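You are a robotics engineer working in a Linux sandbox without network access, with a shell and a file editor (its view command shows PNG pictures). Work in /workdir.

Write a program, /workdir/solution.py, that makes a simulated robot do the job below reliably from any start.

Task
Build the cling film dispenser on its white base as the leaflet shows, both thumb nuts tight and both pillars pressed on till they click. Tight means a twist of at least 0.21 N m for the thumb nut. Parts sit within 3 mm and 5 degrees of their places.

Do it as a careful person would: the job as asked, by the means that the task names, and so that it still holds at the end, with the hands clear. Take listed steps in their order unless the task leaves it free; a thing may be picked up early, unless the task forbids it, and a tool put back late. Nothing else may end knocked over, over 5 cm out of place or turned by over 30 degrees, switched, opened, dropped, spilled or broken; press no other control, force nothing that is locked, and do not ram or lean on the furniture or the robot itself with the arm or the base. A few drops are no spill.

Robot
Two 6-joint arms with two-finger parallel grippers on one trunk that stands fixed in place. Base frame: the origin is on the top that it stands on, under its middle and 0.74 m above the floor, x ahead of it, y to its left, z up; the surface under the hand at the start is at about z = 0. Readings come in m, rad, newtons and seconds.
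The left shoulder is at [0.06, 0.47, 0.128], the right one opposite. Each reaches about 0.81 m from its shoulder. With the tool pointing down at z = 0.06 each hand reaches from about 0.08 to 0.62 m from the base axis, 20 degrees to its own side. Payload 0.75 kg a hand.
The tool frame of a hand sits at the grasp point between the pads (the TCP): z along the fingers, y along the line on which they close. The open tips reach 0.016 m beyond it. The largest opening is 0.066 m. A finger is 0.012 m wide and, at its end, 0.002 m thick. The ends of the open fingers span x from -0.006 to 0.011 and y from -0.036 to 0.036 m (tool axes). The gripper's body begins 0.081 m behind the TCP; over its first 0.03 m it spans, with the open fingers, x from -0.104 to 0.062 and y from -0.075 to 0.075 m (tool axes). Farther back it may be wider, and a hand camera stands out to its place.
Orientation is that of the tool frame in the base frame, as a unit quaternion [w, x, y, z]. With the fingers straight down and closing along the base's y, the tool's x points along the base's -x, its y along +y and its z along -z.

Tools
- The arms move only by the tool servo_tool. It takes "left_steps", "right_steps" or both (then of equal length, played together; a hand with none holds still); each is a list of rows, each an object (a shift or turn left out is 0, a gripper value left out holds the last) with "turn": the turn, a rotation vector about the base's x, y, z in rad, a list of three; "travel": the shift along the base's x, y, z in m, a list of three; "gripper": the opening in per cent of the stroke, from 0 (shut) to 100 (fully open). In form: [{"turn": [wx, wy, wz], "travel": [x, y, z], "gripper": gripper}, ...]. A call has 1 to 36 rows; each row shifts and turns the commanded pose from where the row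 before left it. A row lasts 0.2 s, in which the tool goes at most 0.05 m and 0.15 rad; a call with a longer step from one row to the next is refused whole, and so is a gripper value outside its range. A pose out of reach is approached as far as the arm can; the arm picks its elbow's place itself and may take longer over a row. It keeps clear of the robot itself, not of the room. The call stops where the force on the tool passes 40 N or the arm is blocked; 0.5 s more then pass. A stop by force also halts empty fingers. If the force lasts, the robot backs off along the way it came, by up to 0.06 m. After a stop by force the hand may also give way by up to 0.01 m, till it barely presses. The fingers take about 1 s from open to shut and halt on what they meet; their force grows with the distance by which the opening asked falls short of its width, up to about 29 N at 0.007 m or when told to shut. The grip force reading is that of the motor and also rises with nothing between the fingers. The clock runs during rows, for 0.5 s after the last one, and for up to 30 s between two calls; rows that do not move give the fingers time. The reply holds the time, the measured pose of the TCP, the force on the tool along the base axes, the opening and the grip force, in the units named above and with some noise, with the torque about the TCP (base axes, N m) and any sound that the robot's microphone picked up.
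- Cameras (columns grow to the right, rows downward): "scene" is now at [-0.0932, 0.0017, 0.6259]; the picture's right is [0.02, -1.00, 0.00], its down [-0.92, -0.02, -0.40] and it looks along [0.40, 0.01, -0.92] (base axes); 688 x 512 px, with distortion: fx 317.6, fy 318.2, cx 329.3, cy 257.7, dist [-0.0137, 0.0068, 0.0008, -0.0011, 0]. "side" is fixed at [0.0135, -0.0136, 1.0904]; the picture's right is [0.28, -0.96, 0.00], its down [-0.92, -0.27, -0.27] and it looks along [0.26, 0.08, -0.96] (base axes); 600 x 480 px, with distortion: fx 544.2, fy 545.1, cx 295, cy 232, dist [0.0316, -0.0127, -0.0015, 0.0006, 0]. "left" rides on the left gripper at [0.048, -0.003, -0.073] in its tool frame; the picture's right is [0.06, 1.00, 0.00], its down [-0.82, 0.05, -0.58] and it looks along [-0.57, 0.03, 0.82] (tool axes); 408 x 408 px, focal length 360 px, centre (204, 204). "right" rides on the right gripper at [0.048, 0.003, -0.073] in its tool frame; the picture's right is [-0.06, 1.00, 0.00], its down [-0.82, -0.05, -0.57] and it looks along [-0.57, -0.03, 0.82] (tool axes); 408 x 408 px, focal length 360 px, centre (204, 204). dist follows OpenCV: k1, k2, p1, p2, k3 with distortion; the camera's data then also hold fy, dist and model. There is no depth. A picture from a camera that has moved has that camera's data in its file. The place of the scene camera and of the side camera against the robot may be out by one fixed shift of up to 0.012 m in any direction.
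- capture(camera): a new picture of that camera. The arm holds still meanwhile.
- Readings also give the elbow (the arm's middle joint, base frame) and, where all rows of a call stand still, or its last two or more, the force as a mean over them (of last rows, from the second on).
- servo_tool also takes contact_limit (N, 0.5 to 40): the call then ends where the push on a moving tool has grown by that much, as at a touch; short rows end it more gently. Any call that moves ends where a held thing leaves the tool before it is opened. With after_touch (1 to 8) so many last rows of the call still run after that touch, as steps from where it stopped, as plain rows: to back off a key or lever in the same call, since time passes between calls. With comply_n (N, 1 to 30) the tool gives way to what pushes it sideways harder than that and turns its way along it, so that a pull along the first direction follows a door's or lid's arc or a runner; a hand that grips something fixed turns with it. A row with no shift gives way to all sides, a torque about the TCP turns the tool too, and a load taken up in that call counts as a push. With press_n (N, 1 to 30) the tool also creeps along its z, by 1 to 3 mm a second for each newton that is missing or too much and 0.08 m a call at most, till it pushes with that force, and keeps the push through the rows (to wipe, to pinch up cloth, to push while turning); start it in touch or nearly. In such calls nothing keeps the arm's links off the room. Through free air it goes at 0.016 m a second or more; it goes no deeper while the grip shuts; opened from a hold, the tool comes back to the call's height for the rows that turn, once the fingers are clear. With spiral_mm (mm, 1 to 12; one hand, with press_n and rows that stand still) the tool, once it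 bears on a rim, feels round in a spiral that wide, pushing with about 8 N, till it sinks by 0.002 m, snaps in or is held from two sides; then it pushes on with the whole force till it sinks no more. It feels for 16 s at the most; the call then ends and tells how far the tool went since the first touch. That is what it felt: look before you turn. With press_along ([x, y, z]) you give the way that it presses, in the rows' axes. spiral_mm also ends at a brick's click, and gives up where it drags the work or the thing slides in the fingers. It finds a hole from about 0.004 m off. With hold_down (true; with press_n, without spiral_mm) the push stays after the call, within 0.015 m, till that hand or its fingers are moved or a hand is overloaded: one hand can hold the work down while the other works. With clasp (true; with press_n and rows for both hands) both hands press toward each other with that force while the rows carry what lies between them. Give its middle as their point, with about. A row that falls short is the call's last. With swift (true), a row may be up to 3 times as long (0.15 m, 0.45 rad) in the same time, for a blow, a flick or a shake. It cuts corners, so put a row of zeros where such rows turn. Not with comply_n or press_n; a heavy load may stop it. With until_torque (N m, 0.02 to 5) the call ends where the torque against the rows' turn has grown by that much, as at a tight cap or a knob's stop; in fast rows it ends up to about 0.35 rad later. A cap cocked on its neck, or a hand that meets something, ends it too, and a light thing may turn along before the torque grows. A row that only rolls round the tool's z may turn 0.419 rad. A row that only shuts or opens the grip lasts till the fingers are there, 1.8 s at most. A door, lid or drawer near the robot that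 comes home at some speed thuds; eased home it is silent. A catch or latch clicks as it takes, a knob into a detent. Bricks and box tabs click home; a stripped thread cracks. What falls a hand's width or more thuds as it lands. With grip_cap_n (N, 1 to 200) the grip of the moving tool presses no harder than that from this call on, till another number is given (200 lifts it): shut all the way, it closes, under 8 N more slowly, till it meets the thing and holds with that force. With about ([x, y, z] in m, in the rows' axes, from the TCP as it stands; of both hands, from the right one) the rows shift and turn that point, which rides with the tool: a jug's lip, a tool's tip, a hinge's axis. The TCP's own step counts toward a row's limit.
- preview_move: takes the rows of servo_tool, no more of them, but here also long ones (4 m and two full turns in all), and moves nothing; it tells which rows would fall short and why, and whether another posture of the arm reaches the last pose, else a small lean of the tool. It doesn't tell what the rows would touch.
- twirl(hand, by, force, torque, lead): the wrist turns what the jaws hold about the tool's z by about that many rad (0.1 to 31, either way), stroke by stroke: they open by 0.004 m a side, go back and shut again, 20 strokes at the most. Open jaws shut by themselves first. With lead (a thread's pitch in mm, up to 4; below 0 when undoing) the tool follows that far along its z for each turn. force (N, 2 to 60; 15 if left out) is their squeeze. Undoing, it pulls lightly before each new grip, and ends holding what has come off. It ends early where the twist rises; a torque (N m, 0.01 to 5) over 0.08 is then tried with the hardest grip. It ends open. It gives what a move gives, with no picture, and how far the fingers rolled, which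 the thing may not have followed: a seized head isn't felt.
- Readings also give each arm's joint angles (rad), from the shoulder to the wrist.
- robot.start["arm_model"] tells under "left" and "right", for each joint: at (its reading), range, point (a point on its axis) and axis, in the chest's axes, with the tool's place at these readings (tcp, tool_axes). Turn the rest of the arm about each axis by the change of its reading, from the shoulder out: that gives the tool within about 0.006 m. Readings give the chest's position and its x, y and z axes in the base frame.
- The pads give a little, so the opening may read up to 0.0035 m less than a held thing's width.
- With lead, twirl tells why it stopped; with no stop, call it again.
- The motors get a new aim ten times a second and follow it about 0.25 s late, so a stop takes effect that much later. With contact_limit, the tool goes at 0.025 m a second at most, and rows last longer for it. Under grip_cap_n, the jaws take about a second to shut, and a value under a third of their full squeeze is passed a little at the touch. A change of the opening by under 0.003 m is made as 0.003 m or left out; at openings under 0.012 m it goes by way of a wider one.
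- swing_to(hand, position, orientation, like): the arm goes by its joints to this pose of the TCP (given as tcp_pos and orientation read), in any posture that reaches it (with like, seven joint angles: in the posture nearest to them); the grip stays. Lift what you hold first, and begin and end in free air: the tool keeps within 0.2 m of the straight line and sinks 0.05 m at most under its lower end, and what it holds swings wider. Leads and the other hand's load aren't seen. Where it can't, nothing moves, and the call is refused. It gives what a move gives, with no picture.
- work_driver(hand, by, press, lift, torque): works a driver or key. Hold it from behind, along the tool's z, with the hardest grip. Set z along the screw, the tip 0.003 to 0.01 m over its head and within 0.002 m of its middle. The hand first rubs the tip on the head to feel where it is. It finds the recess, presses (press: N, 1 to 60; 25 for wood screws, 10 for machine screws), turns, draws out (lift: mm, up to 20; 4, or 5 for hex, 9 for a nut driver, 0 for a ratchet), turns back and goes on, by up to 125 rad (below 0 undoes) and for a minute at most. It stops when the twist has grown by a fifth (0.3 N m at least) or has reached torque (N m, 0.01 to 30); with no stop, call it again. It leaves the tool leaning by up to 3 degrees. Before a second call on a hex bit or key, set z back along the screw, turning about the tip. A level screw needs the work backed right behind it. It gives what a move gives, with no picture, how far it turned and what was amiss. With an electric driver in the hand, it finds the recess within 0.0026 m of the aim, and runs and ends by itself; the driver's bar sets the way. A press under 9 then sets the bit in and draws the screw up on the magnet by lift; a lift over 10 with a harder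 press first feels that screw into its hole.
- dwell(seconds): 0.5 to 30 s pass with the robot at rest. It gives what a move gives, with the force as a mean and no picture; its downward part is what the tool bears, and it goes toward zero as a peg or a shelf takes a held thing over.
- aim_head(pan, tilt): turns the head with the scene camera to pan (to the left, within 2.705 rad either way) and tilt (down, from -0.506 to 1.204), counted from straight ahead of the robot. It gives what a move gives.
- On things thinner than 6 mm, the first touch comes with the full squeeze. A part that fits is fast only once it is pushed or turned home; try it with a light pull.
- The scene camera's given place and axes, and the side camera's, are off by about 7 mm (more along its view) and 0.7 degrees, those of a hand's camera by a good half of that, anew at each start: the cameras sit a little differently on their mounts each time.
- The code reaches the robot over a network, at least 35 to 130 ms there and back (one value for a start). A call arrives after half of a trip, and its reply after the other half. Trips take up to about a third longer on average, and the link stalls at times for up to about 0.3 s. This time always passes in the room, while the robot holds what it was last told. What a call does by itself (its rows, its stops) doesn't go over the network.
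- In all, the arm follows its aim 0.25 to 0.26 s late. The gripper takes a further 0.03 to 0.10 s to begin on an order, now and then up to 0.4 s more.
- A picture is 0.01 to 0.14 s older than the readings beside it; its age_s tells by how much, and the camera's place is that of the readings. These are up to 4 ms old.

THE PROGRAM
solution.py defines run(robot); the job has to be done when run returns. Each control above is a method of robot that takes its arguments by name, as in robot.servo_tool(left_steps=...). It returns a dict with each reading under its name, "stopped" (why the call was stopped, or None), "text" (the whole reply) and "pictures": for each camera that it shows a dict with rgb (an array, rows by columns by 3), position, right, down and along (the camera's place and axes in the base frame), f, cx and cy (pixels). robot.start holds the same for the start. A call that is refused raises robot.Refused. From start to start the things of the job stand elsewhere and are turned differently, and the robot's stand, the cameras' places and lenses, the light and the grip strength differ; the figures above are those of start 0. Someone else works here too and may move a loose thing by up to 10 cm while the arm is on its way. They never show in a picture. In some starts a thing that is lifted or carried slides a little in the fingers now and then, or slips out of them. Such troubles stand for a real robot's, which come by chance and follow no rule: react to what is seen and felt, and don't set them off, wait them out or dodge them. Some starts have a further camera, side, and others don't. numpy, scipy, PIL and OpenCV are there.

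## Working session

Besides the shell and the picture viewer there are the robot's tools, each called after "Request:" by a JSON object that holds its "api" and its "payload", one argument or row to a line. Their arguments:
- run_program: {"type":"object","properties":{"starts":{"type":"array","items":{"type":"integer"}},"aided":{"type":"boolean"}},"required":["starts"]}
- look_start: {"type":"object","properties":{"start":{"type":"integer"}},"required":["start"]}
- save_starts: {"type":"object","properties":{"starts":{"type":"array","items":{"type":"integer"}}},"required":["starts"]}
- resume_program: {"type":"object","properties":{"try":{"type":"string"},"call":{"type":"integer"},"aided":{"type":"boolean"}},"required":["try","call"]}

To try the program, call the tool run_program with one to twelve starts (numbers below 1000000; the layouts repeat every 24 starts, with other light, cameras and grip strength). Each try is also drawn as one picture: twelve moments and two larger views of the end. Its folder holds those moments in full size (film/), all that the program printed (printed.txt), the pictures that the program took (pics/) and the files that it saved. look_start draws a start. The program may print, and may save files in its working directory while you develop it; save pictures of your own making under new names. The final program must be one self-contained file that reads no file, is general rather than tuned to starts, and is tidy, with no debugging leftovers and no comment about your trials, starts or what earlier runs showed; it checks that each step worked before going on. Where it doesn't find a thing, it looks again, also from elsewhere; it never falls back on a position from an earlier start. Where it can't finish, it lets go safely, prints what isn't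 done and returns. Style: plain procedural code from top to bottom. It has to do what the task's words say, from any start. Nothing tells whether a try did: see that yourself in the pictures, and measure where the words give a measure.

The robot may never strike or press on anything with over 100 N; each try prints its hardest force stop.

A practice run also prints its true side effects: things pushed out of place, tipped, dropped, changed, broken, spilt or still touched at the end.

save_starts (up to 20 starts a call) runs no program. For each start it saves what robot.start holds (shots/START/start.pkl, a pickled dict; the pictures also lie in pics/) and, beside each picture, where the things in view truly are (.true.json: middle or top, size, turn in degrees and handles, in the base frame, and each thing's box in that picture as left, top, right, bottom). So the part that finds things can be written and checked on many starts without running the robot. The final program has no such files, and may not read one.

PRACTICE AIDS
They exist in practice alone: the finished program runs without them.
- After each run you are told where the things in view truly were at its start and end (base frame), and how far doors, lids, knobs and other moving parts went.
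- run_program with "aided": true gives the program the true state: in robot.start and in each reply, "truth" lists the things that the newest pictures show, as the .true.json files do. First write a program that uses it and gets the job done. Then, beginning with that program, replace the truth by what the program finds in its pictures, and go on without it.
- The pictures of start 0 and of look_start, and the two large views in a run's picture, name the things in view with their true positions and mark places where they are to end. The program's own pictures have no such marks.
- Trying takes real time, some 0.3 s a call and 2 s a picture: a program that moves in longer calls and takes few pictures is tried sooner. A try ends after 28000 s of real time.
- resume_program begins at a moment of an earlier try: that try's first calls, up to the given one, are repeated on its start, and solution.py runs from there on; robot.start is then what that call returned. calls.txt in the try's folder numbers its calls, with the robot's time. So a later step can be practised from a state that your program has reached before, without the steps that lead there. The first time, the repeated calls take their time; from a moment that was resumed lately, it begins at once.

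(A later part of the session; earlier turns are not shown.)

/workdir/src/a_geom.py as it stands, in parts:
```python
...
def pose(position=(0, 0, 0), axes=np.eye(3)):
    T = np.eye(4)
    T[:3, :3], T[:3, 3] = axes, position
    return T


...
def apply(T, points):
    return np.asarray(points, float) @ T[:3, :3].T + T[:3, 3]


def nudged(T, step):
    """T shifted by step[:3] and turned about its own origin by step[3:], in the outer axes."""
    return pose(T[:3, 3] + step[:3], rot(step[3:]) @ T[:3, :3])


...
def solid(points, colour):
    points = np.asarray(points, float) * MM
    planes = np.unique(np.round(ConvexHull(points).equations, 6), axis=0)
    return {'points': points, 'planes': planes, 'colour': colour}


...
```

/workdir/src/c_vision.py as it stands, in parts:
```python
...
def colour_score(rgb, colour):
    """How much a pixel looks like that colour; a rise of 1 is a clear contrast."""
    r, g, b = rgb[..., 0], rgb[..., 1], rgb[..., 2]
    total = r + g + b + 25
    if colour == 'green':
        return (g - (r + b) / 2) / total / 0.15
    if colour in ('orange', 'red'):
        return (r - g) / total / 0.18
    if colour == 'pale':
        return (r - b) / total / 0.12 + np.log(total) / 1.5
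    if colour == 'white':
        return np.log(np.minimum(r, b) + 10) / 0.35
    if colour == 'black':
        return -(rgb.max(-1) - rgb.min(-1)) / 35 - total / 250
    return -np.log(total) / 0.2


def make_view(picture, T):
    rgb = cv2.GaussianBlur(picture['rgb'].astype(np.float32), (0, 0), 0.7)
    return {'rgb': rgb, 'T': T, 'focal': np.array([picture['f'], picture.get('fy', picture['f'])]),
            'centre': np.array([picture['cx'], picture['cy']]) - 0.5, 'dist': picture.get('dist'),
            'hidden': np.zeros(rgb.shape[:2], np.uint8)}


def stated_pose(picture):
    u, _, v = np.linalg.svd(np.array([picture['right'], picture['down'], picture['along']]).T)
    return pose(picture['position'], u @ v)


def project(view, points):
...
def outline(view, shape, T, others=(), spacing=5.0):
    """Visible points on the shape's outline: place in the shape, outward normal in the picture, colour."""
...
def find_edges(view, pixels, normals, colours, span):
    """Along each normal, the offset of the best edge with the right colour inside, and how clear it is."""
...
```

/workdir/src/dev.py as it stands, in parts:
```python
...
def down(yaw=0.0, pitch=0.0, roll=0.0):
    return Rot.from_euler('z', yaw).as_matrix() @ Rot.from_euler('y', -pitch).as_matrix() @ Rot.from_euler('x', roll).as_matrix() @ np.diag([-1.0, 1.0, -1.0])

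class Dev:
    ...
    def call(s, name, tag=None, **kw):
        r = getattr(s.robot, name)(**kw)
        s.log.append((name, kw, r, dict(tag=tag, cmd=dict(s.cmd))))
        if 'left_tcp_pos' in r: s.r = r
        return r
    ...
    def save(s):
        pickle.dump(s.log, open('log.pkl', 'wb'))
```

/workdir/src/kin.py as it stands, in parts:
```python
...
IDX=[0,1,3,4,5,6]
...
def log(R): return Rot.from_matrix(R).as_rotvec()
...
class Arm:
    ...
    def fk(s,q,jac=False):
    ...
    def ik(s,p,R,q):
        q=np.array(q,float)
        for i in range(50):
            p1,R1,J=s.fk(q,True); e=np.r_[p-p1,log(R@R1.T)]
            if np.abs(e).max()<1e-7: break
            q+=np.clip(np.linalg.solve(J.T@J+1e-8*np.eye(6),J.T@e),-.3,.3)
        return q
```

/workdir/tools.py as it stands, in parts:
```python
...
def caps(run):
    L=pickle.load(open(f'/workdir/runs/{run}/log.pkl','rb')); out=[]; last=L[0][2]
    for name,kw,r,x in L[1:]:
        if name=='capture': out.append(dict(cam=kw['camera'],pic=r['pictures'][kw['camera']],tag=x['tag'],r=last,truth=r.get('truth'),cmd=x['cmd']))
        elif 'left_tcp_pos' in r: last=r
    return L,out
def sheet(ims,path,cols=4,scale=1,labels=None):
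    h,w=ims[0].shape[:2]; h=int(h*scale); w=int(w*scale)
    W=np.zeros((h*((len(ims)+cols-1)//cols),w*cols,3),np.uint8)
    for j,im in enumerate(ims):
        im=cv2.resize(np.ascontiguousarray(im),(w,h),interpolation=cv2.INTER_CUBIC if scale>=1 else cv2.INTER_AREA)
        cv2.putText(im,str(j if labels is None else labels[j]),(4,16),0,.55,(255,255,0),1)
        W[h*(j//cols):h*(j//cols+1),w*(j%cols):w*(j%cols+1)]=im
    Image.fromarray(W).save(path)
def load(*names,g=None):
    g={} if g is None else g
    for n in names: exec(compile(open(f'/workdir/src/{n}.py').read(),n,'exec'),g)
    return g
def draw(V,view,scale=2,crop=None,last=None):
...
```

```bash
cd /workdir; cat > an5.py <<'EOF'
from tools import *
from kin import *
np.set_printoptions(linewidth=200,suppress=True,precision=1)
L,C=caps('006_start0')
a=Arm(L[0][2],'right')
def qm(r):
    q=np.array(r['right_joint angles'])[IDX]; p,R,J=a.fk(q,True)
    A=np.vstack([np.eye(6)/.35e-3,J[:3]/.08e-3]); b=np.r_[np.zeros(6),(r['right_tcp_pos']-p+[.0003,0,0])/.08e-3]
    return q+np.linalg.lstsq(A,b,rcond=None)[0]
q0=None; rows=[]
for name,kw,r,x in L[1:]:
    if name=='capture': continue
    q=qm(r); qc=a.ik(*x['cmd']['right'],q)
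    if q0 is None: q0=qc
    t=x['tag'] or ''
    if t[:1]=='j' or t=='dwell': rows.append(np.r_[(qc-q0)*1000,(q-q0)*1000])
    elif t.startswith('press') or t in('after','contact'): print(t,r['time'],np.round(x['cmd']['right'][0][2]*1000),np.array(r['right_tcp_pos'])*1000,(qc-q)*1000,r.get('right_mean force'),r['right_moment'],(r['stopped'] or '')[:150])
rows=np.array(rows)
im=np.full((800,1500,3),255,np.uint8)
for j in range(6):
    ox,oy=500*(j%3),400*(j//3)+200
    for k,col in ((j,(200,0,0)),(6+j,(0,0,200))):
        pts=np.c_[ox+np.arange(len(rows))*3.8,oy-rows[:,k]*6].astype(np.int32); cv2.polylines(im,[pts],False,col,1)
        for p in pts: cv2.circle(im,tuple(map(int,p)),1,col,-1)
Image.fromarray(im).save('v/a.png')
sheet([c['pic']['rgb'] for c in C if c['tag'] in('g100','g75','g50','g20')],'v/b.png')
EOF
python3 an5.py
```

```text
press1 126.0 47.0 [327.5  15.7  50.2] [  6.8  20.3 -27.6 -18.6   1.6   2.2] [-4.65, -8.15, 0.49] [-0.19, 0.08, -0.03] 
press2 127.2 44.0 [328.7  17.4  49.6] [  7.1  21.3 -21.3 -18.5   3.6   3.2] [-0.81, -1.74, 1.84] [-0.22, 0.08, -0.01] 
press3 128.3 41.0 [328.5  17.5  46.5] [  6.8  22.7 -24.  -18.7   5.3   3.2] [0.57, 1.44, 2.66] [-0.15, 0.09, 0.01] 
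press4 129.5 38.0 [328.4  17.3  43.6] [  6.8  24.3 -27.1 -18.7   7.8   3.2] [0.69, 1.4, 2.62] [-0.17, 0.09, 0.0] 
press5 130.7 35.0 [328.8  17.4  41.6] [  7.2  24.8 -24.8 -18.5   6.5   3.2] [0.4, 1.24, 2.65] [-0.22, 0.09, 0.0] 
press6 132.0 32.0 [328.4  16.9  38.3] [  7.1  27.2 -30.3 -18.6   8.8   3.2] [0.96, 1.57, 2.89] [-0.18, 0.12, -0.01] 
press7 133.2 29.0 [328.7  17.1  35.1] [  7.3  26.  -28.4 -18.5   8.3   3.2] [0.36, 1.1, 2.92] [-0.21, 0.06, 0.0] 
press8 134.3 26.0 [328.6  17.2  32.8] [  7.6  25.5 -25.4 -19.1   5.2   3.2] [0.55, 1.02, 2.82] [-0.22, 0.06, -0.02] 
press9 135.5 23.0 [328.4  16.7  28.9] [  7.6  26.5 -30.5 -19.1   8.6   5.2] [1.12, 1.29, 2.35] [-0.19, 0.14, -0.02] 
press10 136.7 20.0 [328.6  16.7  26.5] [  7.9  27.6 -30.3 -19.    8.1   5.2] [0.73, 1.09, 2.43] [-0.18, 0.06, 0.04] 
press11 137.9 17.0 [328.7  16.8  24.7] [  7.9  28.8 -28.6 -19.    5.7   5.2] [-1.33, -2.59, 7.55] [-0.07, -0.02, 0.03] 
press12 139.1 14.0 [328.7  16.8  24.7] [  7.9  33.9 -28.  -19.    1.6   5.2] [1.7, 3.2, 13.69] [-0.29, 0.09, -0.02] 
press13 140.3 11.0 [328.7  16.8  24.7] [  7.9  38.6 -26.9 -19.   -2.    5.2] [0.65, 1.58, 15.51] [-0.28, 0.09, -0.03] 
press14 141.5 8.0 [328.7  16.8  24.7] [  7.9  41.9 -23.  -19.   -9.3   5.2] [-2.66, -5.01, 17.44] [-0.3, 0.16, 0.0] 
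press15 142.7 5.0 [328.8  16.8  24.6] [  8.   46.5 -21.4 -18.9 -14.2   5.2] [-2.73, -4.56, 20.85] [-0.41, 0.17, -0.01] 
press16 143.9 2.0 [328.8  16.7  24.6] [  8.1  51.8 -21.5 -18.9 -17.    5.2] [-3.88, -7.0, 23.17] [-0.43, 0.2, 0.02] 
press17 145.1 -1.0 [328.8  16.7  24.6] [  8.1  57.3 -21.4 -18.9 -21.3   5.2] [-5.21, -8.47, 27.01] [-0.48, 0.22, -0.01] 
press18 146.3 -4.0 [328.8  16.7  24.5] [  8.1  61.6 -20.1 -18.9 -25.6   5.2] [-6.16, -10.83, 30.4] [-0.58, 0.2, -0.02] 
press19 147.4 -7.0 [328.8  16.7  24.5] [  8.1  66.1 -18.3 -18.9 -30.7   5.2] [-6.52, -12.19, 33.94] [-0.63, 0.26, 0.01] 
press20 148.6 -10.0 [330.8  14.5  24.9] [ 12.6  71.7 -17.1 -17.1 -41.3   5.2] [-7.76, -13.48, 36.45] [0.18, -0.17, 0.04] stopped in row 3 (right hand): the force on the tool passed its limit at 45 N (the readings are from after the stop); the commanded pose is now the me
pressn 153.3 -10.0 [330.7  15.3  24.7] [ 11.5  75.9 -26.  -16.8 -28.3   5.2] [-3.97, -8.22, 17.58] [-0.28, 0.1, 0.0] 
after 154.5 -10.0 [330.7  15.3  24.7] [ 11.5  75.9 -26.  -16.8 -28.3   5.2] [-4.65, -8.54, 15.64] [-0.26, 0.1, 0.05] 
contact 161.2 50.0 [330.3  17.5  25.2] [   9.6   16.8 -115.9  -18.7  129.2    2.2] None [0.16, -0.09, 0.02] stopped in row 12 (right hand): the force on the tool changed by as much as was asked; the commanded pose now lies on the row's line, as far along as 
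after 162.4 50.0 [330.1  17.3  25.2] [   9.5   16.8 -115.8  -18.8  127.3    2.2] [0.28, 0.39, -0.23] [0.13, -0.12, 0.03] 
```

View /workdir/v/a.png

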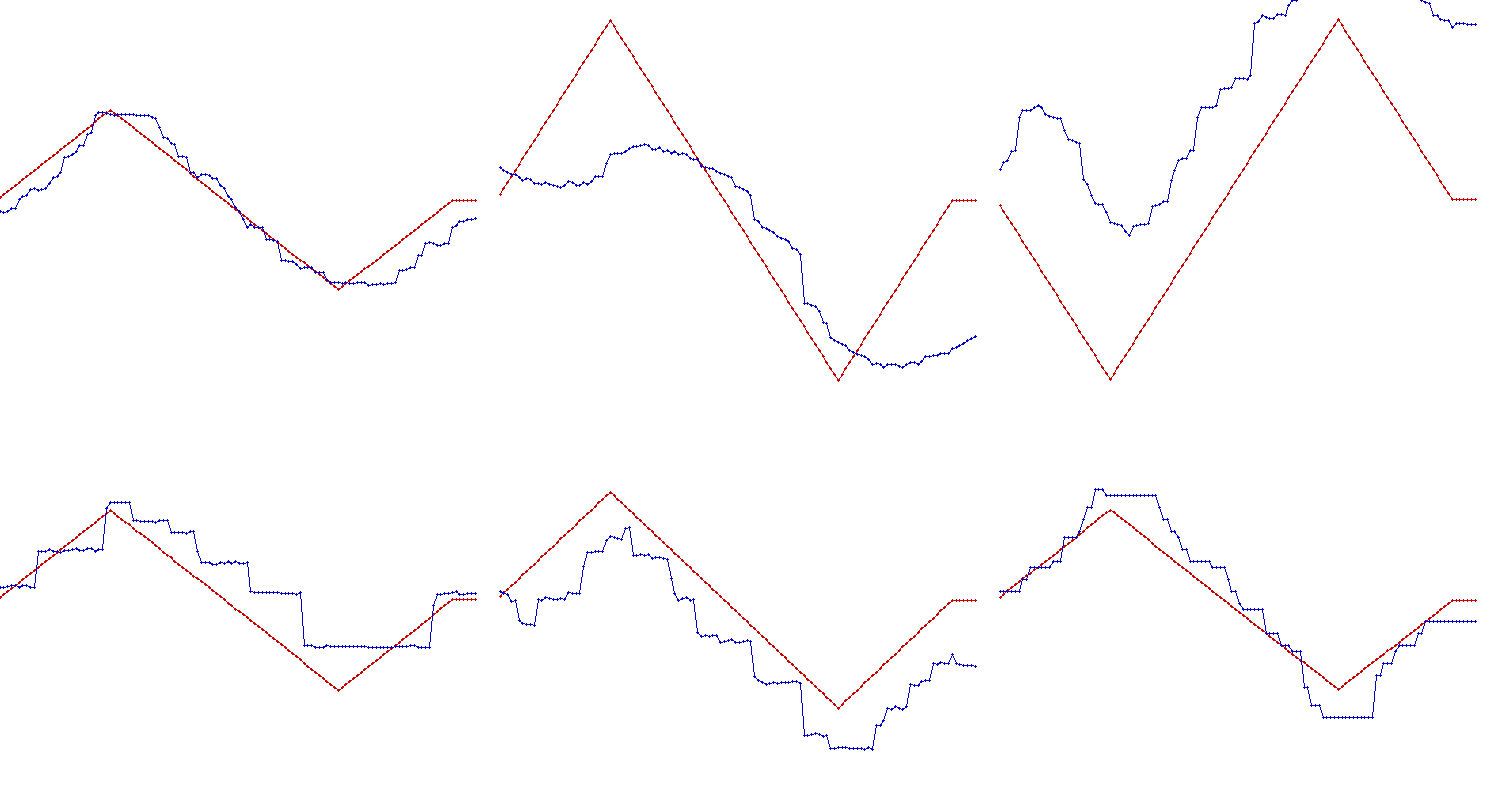

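View /workdir/v/b.png

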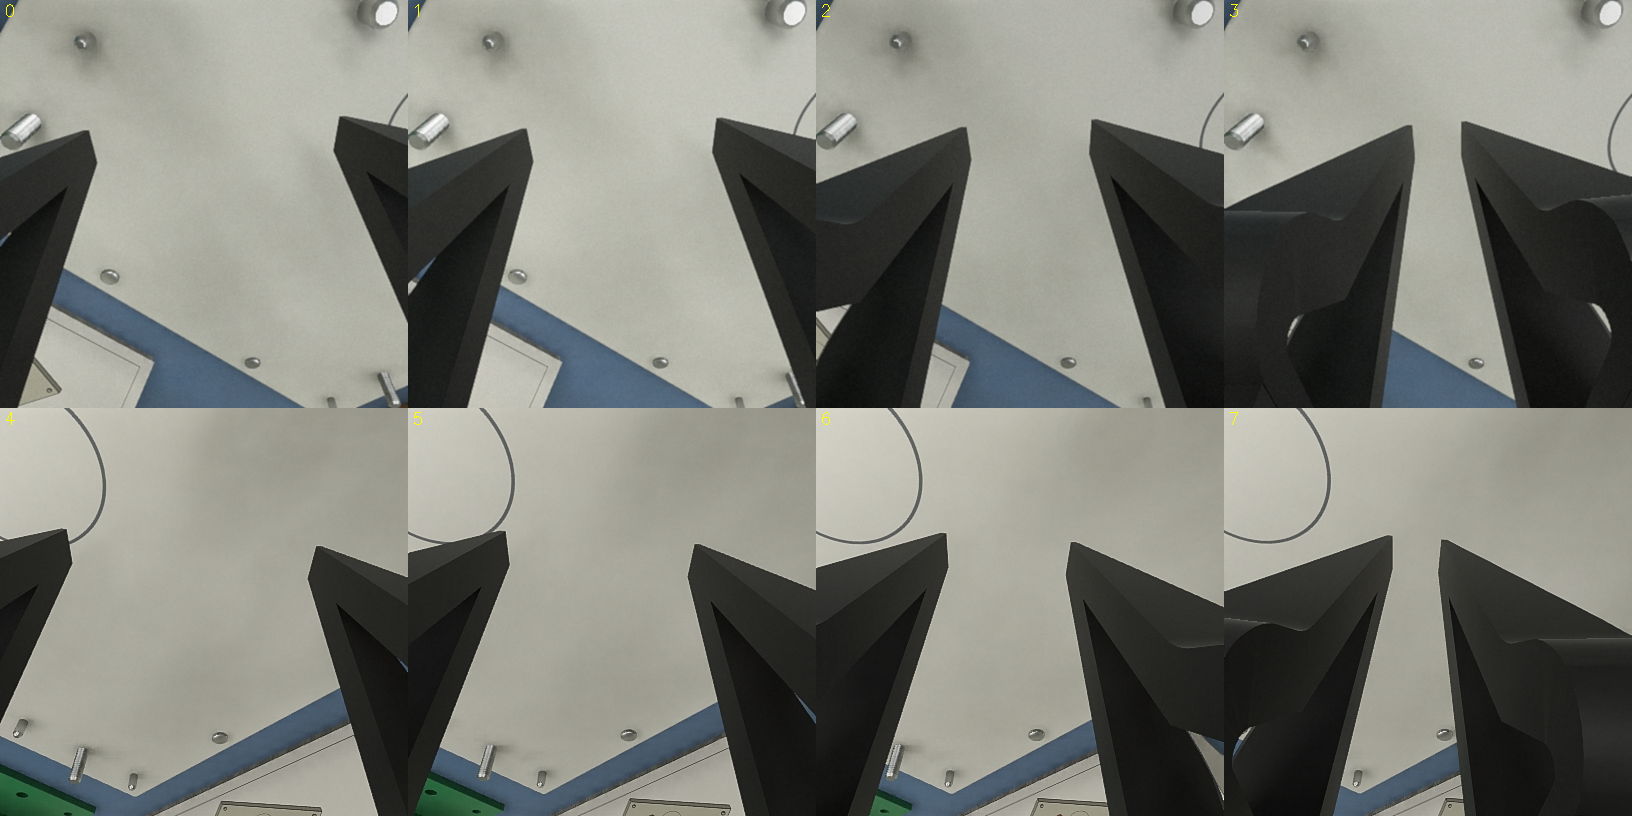

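```bash
cd /workdir
cat > src/exp.py <<'EOF'

def run(robot):
    d = Dev(robot)
    np.set_printoptions(linewidth=200, suppress=True, precision=1)
    h = 'right'
    a = Arm(robot.start, h)
    rng = np.random.default_rng(1)
    def qm():
        r = d.r
        q = np.array(r[h + '_joint angles'])[IDX]; p, R, J = a.fk(q, True)
        A = np.vstack([np.eye(6) / .35e-3, J[:3] / .08e-3]); b = np.r_[np.zeros(6), (r[h + '_tcp_pos'] - p + [.0003, 0, 0]) / .08e-3]
        return q + np.linalg.lstsq(A, b, rcond=None)[0]
    def path(qs, tag):
        rows = []
        for q in qs:
            p, R = a.fk(q); p0, R0 = d.cmd[h]
            rows.append({'travel': list(p - p0), 'turn': list(log(R @ R0.T))}); d.cmd[h] = (p, R)
        return d.call('servo_tool', tag=tag, right_steps=rows)
    def report(tag, qt, qc):
        q = qm(); print(tag, 'q-qt', (q - qt) * 1000, 'qc-q', (qc - q) * 1000, 'xyz', (a.fk(q)[0] - a.fk(qt)[0]) * 1000, d.r[h + '_wrist_force'])
        return q
    p = np.array([0.35, -0.03, 0.07])
    r = d.call('swing_to', hand=h, position=list(p), orientation=[0, 0, 1, 0]); print(r['text'][:150])
    d.cmd[h] = (p, down())
    q0 = a.ik(p, down(), qm())
    report('swing', q0, q0)
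    band = np.array([4, 17, 11, 5, 6, 6]) * 1e-3
    sg = np.array([1, -1, -1, 1, 1, 1.])
    for t in range(4):
        qt = q0 + rng.normal(size=6) * 0.01; off = -sg * band * .7
        for i in range(4):
            B = sg * (2 * band + 0.012)
            path([qt + off + B] * 2 + [qt + off + B * .5, qt + off, qt + off], 'appr')
            q = report(f'appr{t}.{i}', qt, qt + off); off = off + (qt - q) * (1 if i == 0 else .6)
    for t in range(4):
        qt = q0 + rng.normal(size=6) * 0.01; off = np.zeros(6)
        for i in range(3):
            path([qt + off + sg * band * 2.2 * (1 - k / 14) * (-1) ** k for k in range(15) for _ in range(2)], 'dith')
            q = report(f'dith{t}.{i}', qt, qt + off); off = off + (qt - q) * (1 if i == 0 else .6)
    for i in range(3):
        d.call('dwell', seconds=2); report('dwell', qt, qt + off)
    for t in range(4):
        qt = q0 + rng.normal(size=6) * 0.01
        for i in range(5):
            q = qm(); dq = qt - q; s = np.sign(dq) * (np.abs(dq) > 0.001)
            path([qt + off + s * band] * 2 + [qt + off], 'jump')
            report(f'jump{t}.{i}', qt, qt + off)
    d.save()
EOF
cat src/kin.py src/dev.py src/exp.py > solution.py
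```

```text
(no output)
```

Request:
{"api": "run_program", "payload": {
  "starts": [0]
}}

```text
start 0: the program crashed; ended at 16 s after 11 calls; force stops 0; side effects: none; picture: runs/007_start0/film.png
truly, at the start (base frame, m): side bracket middle [0.371, -0.148, 0.039], turned 87.0 degrees; side bracket middle [0.374, -0.319, 0.039], turned -124.0 degrees; cup ring middle [0.195, -0.322, 0.018], turned -72.0 degrees; roller middle [0.328, 0.403, 0.026], turned -89.0 degrees; guide rod middle [0.273, 0.402, 0.026], turned -89.0 degrees; roller middle [0.39, 0.404, 0.026], turned -89.0 degrees; guide rod middle [0.445, 0.404, 0.026], turned -89.0 degrees; narrow film roll middle [0.518, 0.405, 0.037], turned -89.0 degrees; thumb nut middle [0.067, -0.061, 0.01], turned -98.0 degrees; pillar middle [0.255, -0.105, 0.029], turned -73.0 degrees; thumb nut middle [0.072, -0.112, 0.01], turned -83.0 degrees; pillar middle [0.314, -0.227, 0.029], turned -95.0 degrees; roller rack middle [0.401, 0.404, 0.016], turned -89.0 degrees; leaflet middle [0.568, -0.097, 0.133], turned -91.0 degrees; ring stand middle [0.195, -0.322, 0.007], turned -72.0 degrees
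truly, at the end (base frame, m): side bracket middle [0.371, -0.148, 0.039], turned 87.0 degrees; side bracket middle [0.374, -0.319, 0.039], turned -124.0 degrees; cup ring middle [0.195, -0.322, 0.018], turned -72.0 degrees; roller middle [0.328, 0.403, 0.026], turned -89.0 degrees; guide rod middle [0.273, 0.402, 0.026], turned -89.0 degrees; roller middle [0.39, 0.404, 0.026], turned -89.0 degrees; guide rod middle [0.445, 0.404, 0.026], turned -89.0 degrees; narrow film roll middle [0.518, 0.405, 0.037], turned -89.0 degrees; thumb nut middle [0.067, -0.061, 0.01], turned -98.0 degrees; pillar middle [0.255, -0.105, 0.029], turned -73.0 degrees; thumb nut middle [0.072, -0.112, 0.01], turned -83.0 degrees; pillar middle [0.314, -0.227, 0.029], turned -95.0 degrees; leaflet middle [0.568, -0.097, 0.133], turned -91.0 degrees; roller rack middle [0.401, 0.404, 0.016], turned -89.0 degrees; ring stand middle [0.195, -0.322, 0.007], turned -72.0 degrees
time: 1.6
left_tcp_pos: [0.3874, 0.4382, 0.2784]
left_orientation: [-0.007, 0.0, 1.0, 0.002]
left_wrist_force: [0.5, -0.5, 0.4]
left_moment: [-0.11, 0
swing q-qt [ 1.7 36.9  3.6  1.3 -0.6  2.8] qc-q [ -1.7 -36.9  -3.6  -1.3   0.6  -2.8] xyz [ -2.8  -2.2 -20.4] [7.4, 11.7, 0.4]
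appr0.0 q-qt [-1.3 16.4  8.3 -3.5 -0.5 -1.7] qc-q [-1.5 -4.5 -0.6  0.  -3.7 -2.5] xyz [ -0.6  -3.4 -10.9] [0.5, 0.4, 2.4]
appr0.1 q-qt [-4.1  2.2  5.1  5.2 -2.6 -5.7] qc-q [ 2.6 -6.7 -5.7 -5.2 -1.   3.2] xyz [ 0.4 -1.4 -2.6] [-4.0, -4.9, -0.1]
appr0.2 q-qt [ 0.2  5.2 -8.8 -1.3  3.  -1.7] qc-q [  0.8 -11.    5.2  -1.8  -5.    2.7] xyz [ 0.9  1.1 -0.2] [-2.0, -4.2, 1.3]
appr0.3 q-qt [ 3.4  0.5 -3.3  0.4 -0.2  5.3] qc-q [-2.6 -9.4  4.9 -2.7 -3.6 -3.3] xyz [-1.1  1.8  0.7] [0.5, 0.3, 2.5]
appr1.0 q-qt [ 2.  16.3 11.7 -5.3 -2.8 -1.7] qc-q [-4.8 -4.4 -4.   1.8 -1.4 -2.5] xyz [ -2.   -3.  -11.9] [0.3, 1.1, 2.8]
appr1.1 q-qt [-0.7 -0.3 -1.9  3.1  6.4  0.3] qc-q [-4.1 -4.  -2.1 -1.2 -7.9 -2.8] xyz [-0.6 -0.5  0.7] [0.7, 1.0, 1.8]
appr1.2 q-qt [-5.7 -1.5  4.4  6.4 -4.6 -4.7] qc-q [ 1.3 -2.6 -7.3 -6.5 -0.7  2.1] xyz [ 1.4 -1.1 -0.5] [-1.0, -1.3, 1.8]
appr1.3 q-qt [ 0.7  7.1 -8.5 -1.8  4.6  2.3] qc-q [ -1.7 -10.3   3.   -2.1  -7.1  -2.1] xyz [ 0.4  0.7 -1.2] [1.2, 1.1, 3.1]
appr2.0 q-qt [-3.7 17.5 12.   0.4 -5.5 -3.3] qc-q [ 0.9 -5.6 -4.3 -3.9  1.3 -0.9] xyz [ -0.1  -3.6 -12.7] [0.4, -0.3, 1.9]
Traceback (most recent call last):
  File "solution.py", line 97, in run
    path([qt + off + B] * 2 + [qt + off + B * .5, qt + off, qt + off], 'appr')
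    ~~~~^^^^^^^^^^^^^^^^^^^^^^^^^^^^^^^^^^^^^^^^^^^^^^^^^^^^^^^^^^^^^^^^^^^^^^
  File "solution.py", line 82, in path
    return d.call('servo_tool', tag=tag, right_steps=rows)
           ~~~~~~^^^^^^^^^^^^^^^^^^^^^^^^^^^^^^^^^^^^^^^^^
  File "solution.py", line 48, in call
    r = getattr(s.robot, name)(**kw)
Refused: row 1 steps farther than a row can; nothing moved
```

```bash
cd /workdir; sed 's/  */ /g; s/\[ /[/g' runs/007_start0/printed.txt | head -48
```

```text
time: 1.6
left_tcp_pos: [0.3874, 0.4382, 0.2784]
left_orientation: [-0.007, 0.0, 1.0, 0.002]
left_wrist_force: [0.5, -0.5, 0.4]
left_moment: [-0.11, 0
swing q-qt [1.7 36.9 3.6 1.3 -0.6 2.8] qc-q [-1.7 -36.9 -3.6 -1.3 0.6 -2.8] xyz [-2.8 -2.2 -20.4] [7.4, 11.7, 0.4]
appr0.0 q-qt [-1.3 16.4 8.3 -3.5 -0.5 -1.7] qc-q [-1.5 -4.5 -0.6 0. -3.7 -2.5] xyz [-0.6 -3.4 -10.9] [0.5, 0.4, 2.4]
appr0.1 q-qt [-4.1 2.2 5.1 5.2 -2.6 -5.7] qc-q [2.6 -6.7 -5.7 -5.2 -1. 3.2] xyz [0.4 -1.4 -2.6] [-4.0, -4.9, -0.1]
appr0.2 q-qt [0.2 5.2 -8.8 -1.3 3. -1.7] qc-q [0.8 -11. 5.2 -1.8 -5. 2.7] xyz [0.9 1.1 -0.2] [-2.0, -4.2, 1.3]
appr0.3 q-qt [3.4 0.5 -3.3 0.4 -0.2 5.3] qc-q [-2.6 -9.4 4.9 -2.7 -3.6 -3.3] xyz [-1.1 1.8 0.7] [0.5, 0.3, 2.5]
appr1.0 q-qt [2. 16.3 11.7 -5.3 -2.8 -1.7] qc-q [-4.8 -4.4 -4. 1.8 -1.4 -2.5] xyz [-2. -3. -11.9] [0.3, 1.1, 2.8]
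appr1.1 q-qt [-0.7 -0.3 -1.9 3.1 6.4 0.3] qc-q [-4.1 -4. -2.1 -1.2 -7.9 -2.8] xyz [-0.6 -0.5 0.7] [0.7, 1.0, 1.8]
appr1.2 q-qt [-5.7 -1.5 4.4 6.4 -4.6 -4.7] qc-q [1.3 -2.6 -7.3 -6.5 -0.7 2.1] xyz [1.4 -1.1 -0.5] [-1.0, -1.3, 1.8]
appr1.3 q-qt [0.7 7.1 -8.5 -1.8 4.6 2.3] qc-q [-1.7 -10.3 3. -2.1 -7.1 -2.1] xyz [0.4 0.7 -1.2] [1.2, 1.1, 3.1]
appr2.0 q-qt [-3.7 17.5 12. 0.4 -5.5 -3.3] qc-q [0.9 -5.6 -4.3 -3.9 1.3 -0.9] xyz [-0.1 -3.6 -12.7] [0.4, -0.3, 1.9]
Traceback (most recent call last):
 File "solution.py", line 97, in run
 path([qt + off + B] * 2 + [qt + off + B * .5, qt + off, qt + off], 'appr')
 ~~~~^^^^^^^^^^^^^^^^^^^^^^^^^^^^^^^^^^^^^^^^^^^^^^^^^^^^^^^^^^^^^^^^^^^^^^
 File "solution.py", line 82, in path
 return d.call('servo_tool', tag=tag, right_steps=rows)
 ~~~~~~^^^^^^^^^^^^^^^^^^^^^^^^^^^^^^^^^^^^^^^^^
 File "solution.py", line 48, in call
 r = getattr(s.robot, name)(**kw)
Refused: row 1 steps farther than a row can; nothing moved
```

```bash
cd /workdir; python3 - <<'EOF'
s=open('src/exp.py').read()
s=s.replace("path([qt + off + B] * 2 + [qt + off + B * .5, qt + off, qt + off], 'appr')","path([qt + off + B * k for k in [.3, .6, .9, 1, 1] + list(np.linspace(1, 0, 12 if t < 2 else 28))], 'appr')")
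s=s.replace("for i in range(4):\n            B","for i in range(5):\n            B").replace("off = -sg * band * .7","off = -sg * band * .7 + [0, -.012, -.004, 0, 0, 0]")
s=s.replace("sg * band * 2.2 *","sg * band * (1.8 if t < 2 else 1.3) *").replace("off = np.zeros(6)","off = np.array([0, -.012, -.004, 0, 0, 0])").replace("for i in range(3):\n            path([qt + off + sg","for i in range(4):\n            path([qt + off + sg").replace("(1 - k / 14) * (-1) ** k","(1 - k / 14) * (-1) ** k * (.5 if k == 0 else 1)")
open('src/exp.py','w').write(s)
EOF
cat src/kin.py src/dev.py src/exp.py > solution.py
```

```text
(no output)
```

Request:
{"api": "run_program", "payload": {
  "starts": [0]
}}

```text
start 0: the program ran to its end; ended at 251 s after 60 calls; force stops 0; side effects: none; picture: runs/008_start0/film.png
truly, at the start (base frame, m): side bracket middle [0.371, -0.148, 0.039], turned 87.0 degrees; side bracket middle [0.374, -0.319, 0.039], turned -124.0 degrees; cup ring middle [0.195, -0.322, 0.018], turned -72.0 degrees; roller middle [0.328, 0.403, 0.026], turned -89.0 degrees; guide rod middle [0.273, 0.402, 0.026], turned -89.0 degrees; roller middle [0.39, 0.404, 0.026], turned -89.0 degrees; guide rod middle [0.445, 0.404, 0.026], turned -89.0 degrees; narrow film roll middle [0.518, 0.405, 0.037], turned -89.0 degrees; thumb nut middle [0.067, -0.061, 0.01], turned -98.0 degrees; pillar middle [0.255, -0.105, 0.029], turned -73.0 degrees; thumb nut middle [0.072, -0.112, 0.01], turned -83.0 degrees; pillar middle [0.314, -0.227, 0.029], turned -95.0 degrees; roller rack middle [0.401, 0.404, 0.016], turned -89.0 degrees; leaflet middle [0.568, -0.097, 0.133], turned -91.0 degrees; ring stand middle [0.195, -0.322, 0.007],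 turned -72.0 degrees
truly, at the end (base frame, m): side bracket middle [0.371, -0.148, 0.039], turned 87.0 degrees; side bracket middle [0.374, -0.319, 0.039], turned -124.0 degrees; cup ring middle [0.195, -0.322, 0.018], turned -72.0 degrees; roller middle [0.328, 0.403, 0.026], turned -89.0 degrees; guide rod middle [0.273, 0.402, 0.026], turned -89.0 degrees; roller middle [0.39, 0.404, 0.026], turned -89.0 degrees; guide rod middle [0.445, 0.404, 0.026], turned -89.0 degrees; narrow film roll middle [0.518, 0.405, 0.037], turned -89.0 degrees; thumb nut middle [0.067, -0.061, 0.01], turned -98.0 degrees; pillar middle [0.255, -0.105, 0.029], turned -73.0 degrees; thumb nut middle [0.072, -0.112, 0.01], turned -83.0 degrees; pillar middle [0.314, -0.227, 0.029], turned -95.0 degrees; leaflet middle [0.568, -0.097, 0.133], turned -91.0 degrees; roller rack middle [0.401, 0.404, 0.016], turned -89.0 degrees; ring stand middle [0.195, -0.322, 0.007], turned -72.0 degrees
 -1.7  4.3  1.8] qc-q [ -2.1 -26.9  -1.4  10.  -13.8  -6.8] xyz [-0.9  0.2  2. ] [-1.4, -2.3, -2.4]
jump0.1 q-qt [ 0.6 -0.3  0.5  2.4  1.3 -1.2] qc-q [ -0.3 -29.6  -3.3   5.9 -10.8  -3.8] xyz [-0.8  0.1  0. ] [1.4, 1.7, -1.4]
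jump0.2 q-qt [ 0.9 -0.8  0.5 -2.5  1.5  5.8] qc-q [ -0.6 -29.2  -3.3  10.8 -11.1 -10.8] xyz [-0.2 -0.3  0.3] [-0.4, -1.5, -1.7]
jump0.3 q-qt [ 0.9 -1.1  0.8  0.5 -2.1 -3.2] qc-q [ -0.7 -28.9  -3.6   7.8  -7.5  -1.8] xyz [-0.3  0.5  0.3] [-2.1, -2.3, -1.8]
jump0.4 q-qt [ 0.5 -0.5 -1.5  0.4  6.4  3.8] qc-q [ -0.2 -29.5  -1.3   7.9 -16.   -8.8] xyz [-0.7 -0.6  0.7] [-4.0, -4.3, -1.6]
jump1.0 q-qt [-1.  -3.4  6.4  1.2 -1.7 -3.1] qc-q [  1.2 -26.6  -9.2   7.2  -7.8  -2. ] xyz [-0.4 -1.1 -0.1] [-4.7, -4.7, -2.5]
jump1.1 q-qt [-0.6 -2.7 -2.2 -2.7  0.3  5.9] qc-q [  0.8 -27.3  -0.6  11.   -9.8 -11. ] xyz [1.1 0.1 2.1] [4.3, 5.7, 0.9]
jump1.2 q-qt [-0.4  3.5 -0.9 -0.6  7.1 -1.1] qc-q [  0.7 -33.5  -1.9   9.  -16.6  -4. ] xyz [-0.4 -1.4 -1.6] [-1.7, -2.9, -2.5]
jump1.3 q-qt [-0.6 -3.8  0.9 -0.7 -1.9 -0.1] qc-q [  0.8 -26.1  -3.7   9.   -7.7  -5. ] xyz [0.6 0.1 1.8] [5.1, 7.8, 1.2]
jump1.4 q-qt [-0.6 -1.7  1.   1.3  6.5 -0.1] qc-q [  0.9 -28.3  -3.8   7.  -16.1  -5. ] xyz [-0.7 -1.3  0.6] [0.6, 0.7, 0.1]
jump2.0 q-qt [-4.1  0.2 -5.9 -1.4  3.5  0.4] qc-q [  4.3 -30.1   3.1   9.7 -13.   -5.5] xyz [ 2.5 -0.7  1.7] [5.7, 7.9, 1.6]
jump2.1 q-qt [-0.3 -0.7  3.   3.6 -2.2 -1.6] qc-q [  0.5 -29.3  -5.8   4.7  -7.4  -3.5] xyz [-0.6  0.1 -0.5] [-1.3, -1.2, -1.6]
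jump2.2 q-qt [-0.4 -1.  -9.2 -3.5  4.8  5.4] qc-q [  0.7 -29.    6.4  11.8 -14.3 -10.5] xyz [1.6 0.7 3.3] [2.1, 1.8, -0.2]
jump2.3 q-qt [-0.7 -0.9  4.8  0.4 -0.2 -1.6] qc-q [  1.  -29.   -7.6   7.9  -9.3  -3.5] xyz [-0.4 -1.1 -0.9] [-0.1, 2.1, -2.6]
jump2.4 q-qt [-0.5 -1.1 -0.7  0.5  2.4  3.4] qc-q [  0.7 -28.9  -2.1   7.8 -12.   -8.5] xyz [-0.  -0.3  0.8] [1.0, 1.1, -1.2]
jump3.0 q-qt [ 0.5 -2.5 -3.5  1.8  1.  -3.3] qc-q [ -0.2 -27.5   0.7   6.5 -10.6  -1.8] xyz [-0.1  1.   2.3] [4.1, 6.0, 0.4]
jump3.1 q-qt [ 0.4  0.2  0.6 -3.3 -0.4  1.7] qc-q [ -0.1 -30.2  -3.4  11.6  -9.2  -6.8] xyz [ 0.3 -0.3 -0.3] [-2.1, -3.4, -1.4]
jump3.2 q-qt [ 0.1 -0.9 -1.3  3.7  4.4 -5.3] qc-q [  0.1 -29.   -1.5   4.6 -14.    0.2] xyz [-0.9  0.   0.9] [-0.6, -0.7, -0.6]
jump3.3 q-qt [ 0.3 -1.  -1.4  1.7  4.3 -0.3] qc-q [ -0.  -28.9  -1.4   6.6 -13.9  -4.8] xyz [-0.6 -0.1  1. ] [-0.9, 0.2, -1.4]
jump3.4 q-qt [ 0.4 -0.   0.6 -0.3  1.7 -1.3] qc-q [ -0.1 -29.9  -3.4   8.6 -11.3  -3.8] xyz [-0.4 -0.3 -0.1] [-2.4, -3.8, -2.6]
```

```bash
cd /workdir; sed 's/  */ /g; s/\[ /[/g; s/q-qt.*qc-q/e/' runs/008_start0/printed.txt | tail -n +6 | head -40
```

```text
swing e [-1.6 -38. -1.2 -1.3 -1.4 -2.8] xyz [-2.7 -2.1 -20.3] [7.6, 11.8, 0.4]
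appr0.0 e [-4.1 -2. -10.6 0.2 3.1 -0.5] xyz [-1.3 -2.1 -5.2] [-0.1, -0.3, 2.0]
appr0.1 e [-0.8 -6.8 -4. -2.3 -1.3 -3.8] xyz [1.4 -0.3 -0.6] [-1.2, -0.4, 1.2]
appr0.2 e [-0.3 -7.5 -1.4 -1.6 -2.3 1.3] xyz [1.1 0.1 0.2] [-1.5, -3.2, 1.7]
appr0.3 e [-1. -5.8 2.3 -5.1 -6.4 1.5] xyz [-0.3 0.8 2.1] [-0.2, 1.0, 2.0]
appr0.4 e [-1.5 -8.4 1.7 -3.7 -4.7 -0.5] xyz [-0.1 0.3 -0.7] [-2.0, -2.5, 1.3]
appr1.0 e [-2.9 -6.1 4.2 -2.9 -10.4 -1.5] xyz [-0.8 -1.3 -3. ] [0.8, 1.3, 3.0]
appr1.1 e [-4.5 -2.5 -1.7 0.6 -6.2 -8.8] xyz [-0.4 -0.3 0.2] [0.4, 1.3, 2.4]
appr1.2 e [-3.3 -3.4 -0.7 1.1 -5.6 -1.1] xyz [0.6 -0.2 -0.1] [0.6, 1.0, 1.8]
appr1.3 e [-4.4 -8.4 3.9 1.1 -8.8 -10.3] xyz [-0.1 0.4 -1.3] [0.0, -0.8, 1.9]
appr1.4 e [-5.3 -11.2 7.8 2.4 -10.5 -4.7] xyz [0.1 0.7 -0.9] [-1.5, -2.1, 1.1]
appr2.0 e [-5.5 -11.1 5.1 3.4 -9. -9.9] xyz [-0.7 -1. -5.4] [-3.3, -4.1, 0.8]
appr2.1 e [-4.7 -11.1 5. 3.4 -11.8 -4.6] xyz [0. -0.7 -0. ] [-4.0, -4.4, 0.0]
appr2.2 e [-4.6 -13.1 5.4 3.2 -13.1 -5.4] xyz [-0.1 -0.5 -1. ] [-2.2, -3.9, 0.1]
appr2.3 e [-4.4 -10.7 5.9 5.2 -11. -5.6] xyz [0.7 0.1 1.1] [-0.9, 0.0, 1.8]
appr2.4 e [-3.7 -5.1 -1.6 2.4 -7.1 -7.4] xyz [-0.3 -0.5 1.2] [0.1, 0.3, 2.1]
appr3.0 e [-2.7 -13.5 2.3 1.7 -7.6 -8.9] xyz [-0.1 -2.1 -7.4] [-3.3, -4.9, 0.3]
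appr3.1 e [-2.9 -12.6 2.4 1.8 -10.4 -6.6] xyz [-0.4 -0.3 0.5] [-1.1, -2.1, 1.5]
appr3.2 e [-2.8 -14.8 -0.3 4.9 -11.7 -10.2] xyz [-0.1 -1.4 -1.7] [-4.6, -6.7, -0.7]
appr3.3 e [-3.5 -11.8 1. 1.5 -6.3 -9.8] xyz [-0.1 1.3 1.2] [0.8, 1.3, 2.2]
appr3.4 e [-2.1 -13.7 -0.6 2.2 -6.7 -7.2] xyz [0.4 -0.4 -0.9] [0.8, 1.2, 2.0]
dith0.0 e [1.3 -19.2 -11.3 8.5 -4.9 -7.6] xyz [0.1 -4. -6. ] [-3.5, -5.8, -2.2]
dith0.1 e [-0.3 -23.8 -7.7 8.1 -4.7 -6.2] xyz [-0.4 1.1 -1.3] [1.7, 3.5, 1.0]
dith0.2 e [-1.1 -25.9 -9.4 9.9 -4.7 -10.3] xyz [-0.5 0.1 -2.1] [0.2, 1.7, -0.4]
dith0.3 e [-0.6 -28.3 0.7 6. -14.4 -5.5] xyz [-0.4 0.7 0.9] [-3.9, -6.3, -2.8]
dith1.0 e [-4.3 -24.6 -9.7 9.2 -3.4 -8.1] xyz [-1.9 -2.2 -8.3] [1.2, 3.3, 0.5]
dith1.1 e [1. -26.2 3.7 7.7 -14.2 -4.2] xyz [2.7 -0.4 3.1] [0.5, -0.5, -0.1]
dith1.2 e [1. -28.4 4.8 8.3 -15. -1.9] xyz [1.2 -0.2 0.4] [-1.5, -2.7, -1.0]
dith1.3 e [0.6 -30.1 1.9 8.4 -8.9 -4.6] xyz [0.6 0.3 -1.6] [2.9, 3.3, -0.7]
dith2.0 e [-0. -26.1 -5.6 10.7 -10. -5.6] xyz [-0. -3.8 -7.9] [0.0, 0.2, -0.2]
dith2.1 e [0.1 -30.5 -0.3 7.5 -9.4 -4.2] xyz [0.2 1.3 -0.8] [4.8, 6.0, 0.0]
dith2.2 e [-0.5 -29.5 2.1 5.4 -17.1 -3.3] xyz [-1. 0.2 0.9] [3.4, 5.5, 1.5]
dith2.3 e [-0.8 -28.6 -0.4 8.7 -7.4 -2.5] xyz [0.8 0.9 0.1] [3.7, 6.1, 1.6]
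dith3.0 e [1.2 -29.8 5.4 8.5 -16.3 -1.8] xyz [0.9 -2.8 -6.6] [-3.1, -3.3, -1.9]
dith3.1 e [1.1 -30.6 3.1 8.3 -17.3 -5.6] xyz [-0.6 -0.6 -1.2] [-1.9, -3.3, -1.1]
dith3.2 e [1. -30.8 -1.1 8.2 -13.9 -4.9] xyz [-0.5 -0.5 -1.8] [-2.1, -2.3, -1.3]
dith3.3 e [-0.3 -29.5 -5.3 8.3 -5.9 -5.4] xyz [-0.4 0.7 -1.3] [-0.3, -0.9, -1.3]
dwell e [-1.2 -28.3 -8.7 8.3 -0.4 -5.9] xyz [-0.4 0.8 -0.8] [-0.6, 0.1, -1.5]
dwell e [-1.1 -27.6 -7.6 8.4 -1.6 -5.9] xyz [-0.3 0.8 -0.2] [-0.1, -0.8, -2.0]
dwell e [-1.2 -27.1 -7.3 8.3 -1.6 -5.9] xyz [-0.3 0.9 0.2] [-0.4, 0.3, -1.2]
```

```bash
cd /workdir
python3 - <<'EOF'
s=open('/workdir/src/c_vision.py').read()
s=s.replace("return (g - (r + b) / 2) / total / 0.15","return np.clip(((g - (r + b) / 2) / total - 0.01) / 0.11, 0, 1.1)")
s=s.replace("return (r - g) / total / 0.18","return np.clip(((r - g) / total - 0.02) / 0.17, 0, 1.1 if colour == 'orange' else 2)")
open('/workdir/src/c_vision.py','w').write(s)
EOF
cat > an6.py <<'EOF'
from tools import *
V=load('a_geom','c_vision'); globals().update(V)
np.set_printoptions(linewidth=200,suppress=True,precision=2)
from kin import quatR
L,C=caps('006_start0')
F=dict(a=6,t=2,y0=0,b=28,b2=28,y1=0,y1b=0,y2=30)
def fingers(F,w):
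    out=[]
    for s in (-1,1):
        pts=[(x,F['y0']+y,16) for x in (-F['a'],F['a']) for y in (0,F['t'])]+[(F['b'],F['y1'],-40),(F['b'],F['y2'],-40),(-F['b2'],F['y1b'],-40),(-F['b2'],F['y2'],-40)]
        out.append(solid([(x,s*(y+w*500),z) for x,y,z in pts],'dark'))
    return out
items=[];mount={}
for h in ('right','left'):
    st=L[0][2]; m=st['arm_model'][h]
    Tt=pose(np.array(m['tcp'])+[0,0,.128],np.array(m['tool_axes']).T)
    mount[h]=inv(Tt)@stated_pose(st['pictures'][h]); print(h,mount[h][:3].round(4).tolist())
    for c in C:
        if c['cam']==h and c['tag'] in ('g100','g75','g50','g35','g20'):
            items.append((h,c['r'][h+'_width'],make_view(c['pic'],mount[h]))); print(c['tag'],c['r'][h+'_width'],end='; ')
T={h:np.eye(4) for h in mount}; free=list(F)
for it in range(14):
    n=len(free); H=np.zeros((n+12,)*2); b=np.zeros(n+12); al=[]
    for h,w,v in items:
        sh=fingers(F,w); pts,nr,col=outline(v,sh,T[h]); tags=v['tags']; px=project(v,apply(T[h],pts))
        sp=max(3,int(40*.7**it)); off,cl=find_edges(v,px,nr,col,sp); ms=off
        def P(sh): return np.array([sh[int(p)]['points'][int(a)]*(1-s)+sh[int(p)]['points'][int(b_)]*s for p,a,b_,s in tags])
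        J=np.zeros((len(ms),n+12)); o=n+6*(h=='left')
        for j,f in enumerate(free): J[:,j]=np.sum((project(v,apply(T[h],P(fingers({**F,f:F[f]+.05},w))))-px)*nr,1)/.05
        for j in range(6): J[:,o+j]=np.sum((project(v,apply(nudged(T[h],1e-5*np.eye(6)[j]),pts))-px)*nr,1)/1e-5
        wt=cl**2/(1+(ms/(sp*.4))**2)**2; H+=J.T@(J*wt[:,None]); b+=J.T@(wt*ms); al+=list(ms)
        v['last']=(pts,nr,col,px,cl,ms,T[h])
    pr=np.r_[np.ones(n)/25,np.tile([1/.003**2]*3+[1/.005**2]*3,2)]; H+=np.diag(pr)
    b+=pr*np.r_[np.zeros(n),gap(np.eye(4),T['right']),gap(np.eye(4),T['left'])]
    x=np.linalg.solve(H,b)
    for j,f in enumerate(free): F[f]+=x[j]
    T['right']=nudged(T['right'],x[n:n+6]); T['left']=nudged(T['left'],x[n+6:])
print({k:round(float(v),2) for k,v in F.items()},np.median(np.abs(al)))
for h in T: g=gap(T[h],np.eye(4)); print(h,g[:3]*1000,np.degrees(g[3:]))
sheet([draw(V,items[i][2],1) for i in (0,2,4,8)],'v/a.png')
EOF
python3 an6.py
```

```text
right [[-0.0606, -0.8163, -0.5746, 0.0479], [0.9982, -0.0493, -0.0351, 0.0019], [0.0003, -0.5756, 0.8178, -0.0733]]
g100 0.0661; g75 0.0499; g50 0.0331; g35 0.0229; g20 0.013; left [[0.0589, -0.8162, -0.5747, 0.0488], [0.9983, 0.0486, 0.0332, -0.0023], [0.0009, -0.5757, 0.8177, -0.072]]
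g100 0.0661; g75 0.0499; g50 0.0331; g35 0.0229; g20 0.013; {'a': 4.95, 't': 1.64, 'y0': 0.08, 'b': 17.2, 'b2': 24.41, 'y1': -2.27, 'y1b': 5.51, 'y2': 24.14} 0.2062884271144867
right [5.26 1.76 1.18] [-0.27  0.25  0.01]
left [ 4.55 -2.97  1.88] [-0.15  0.19  0.72]
```

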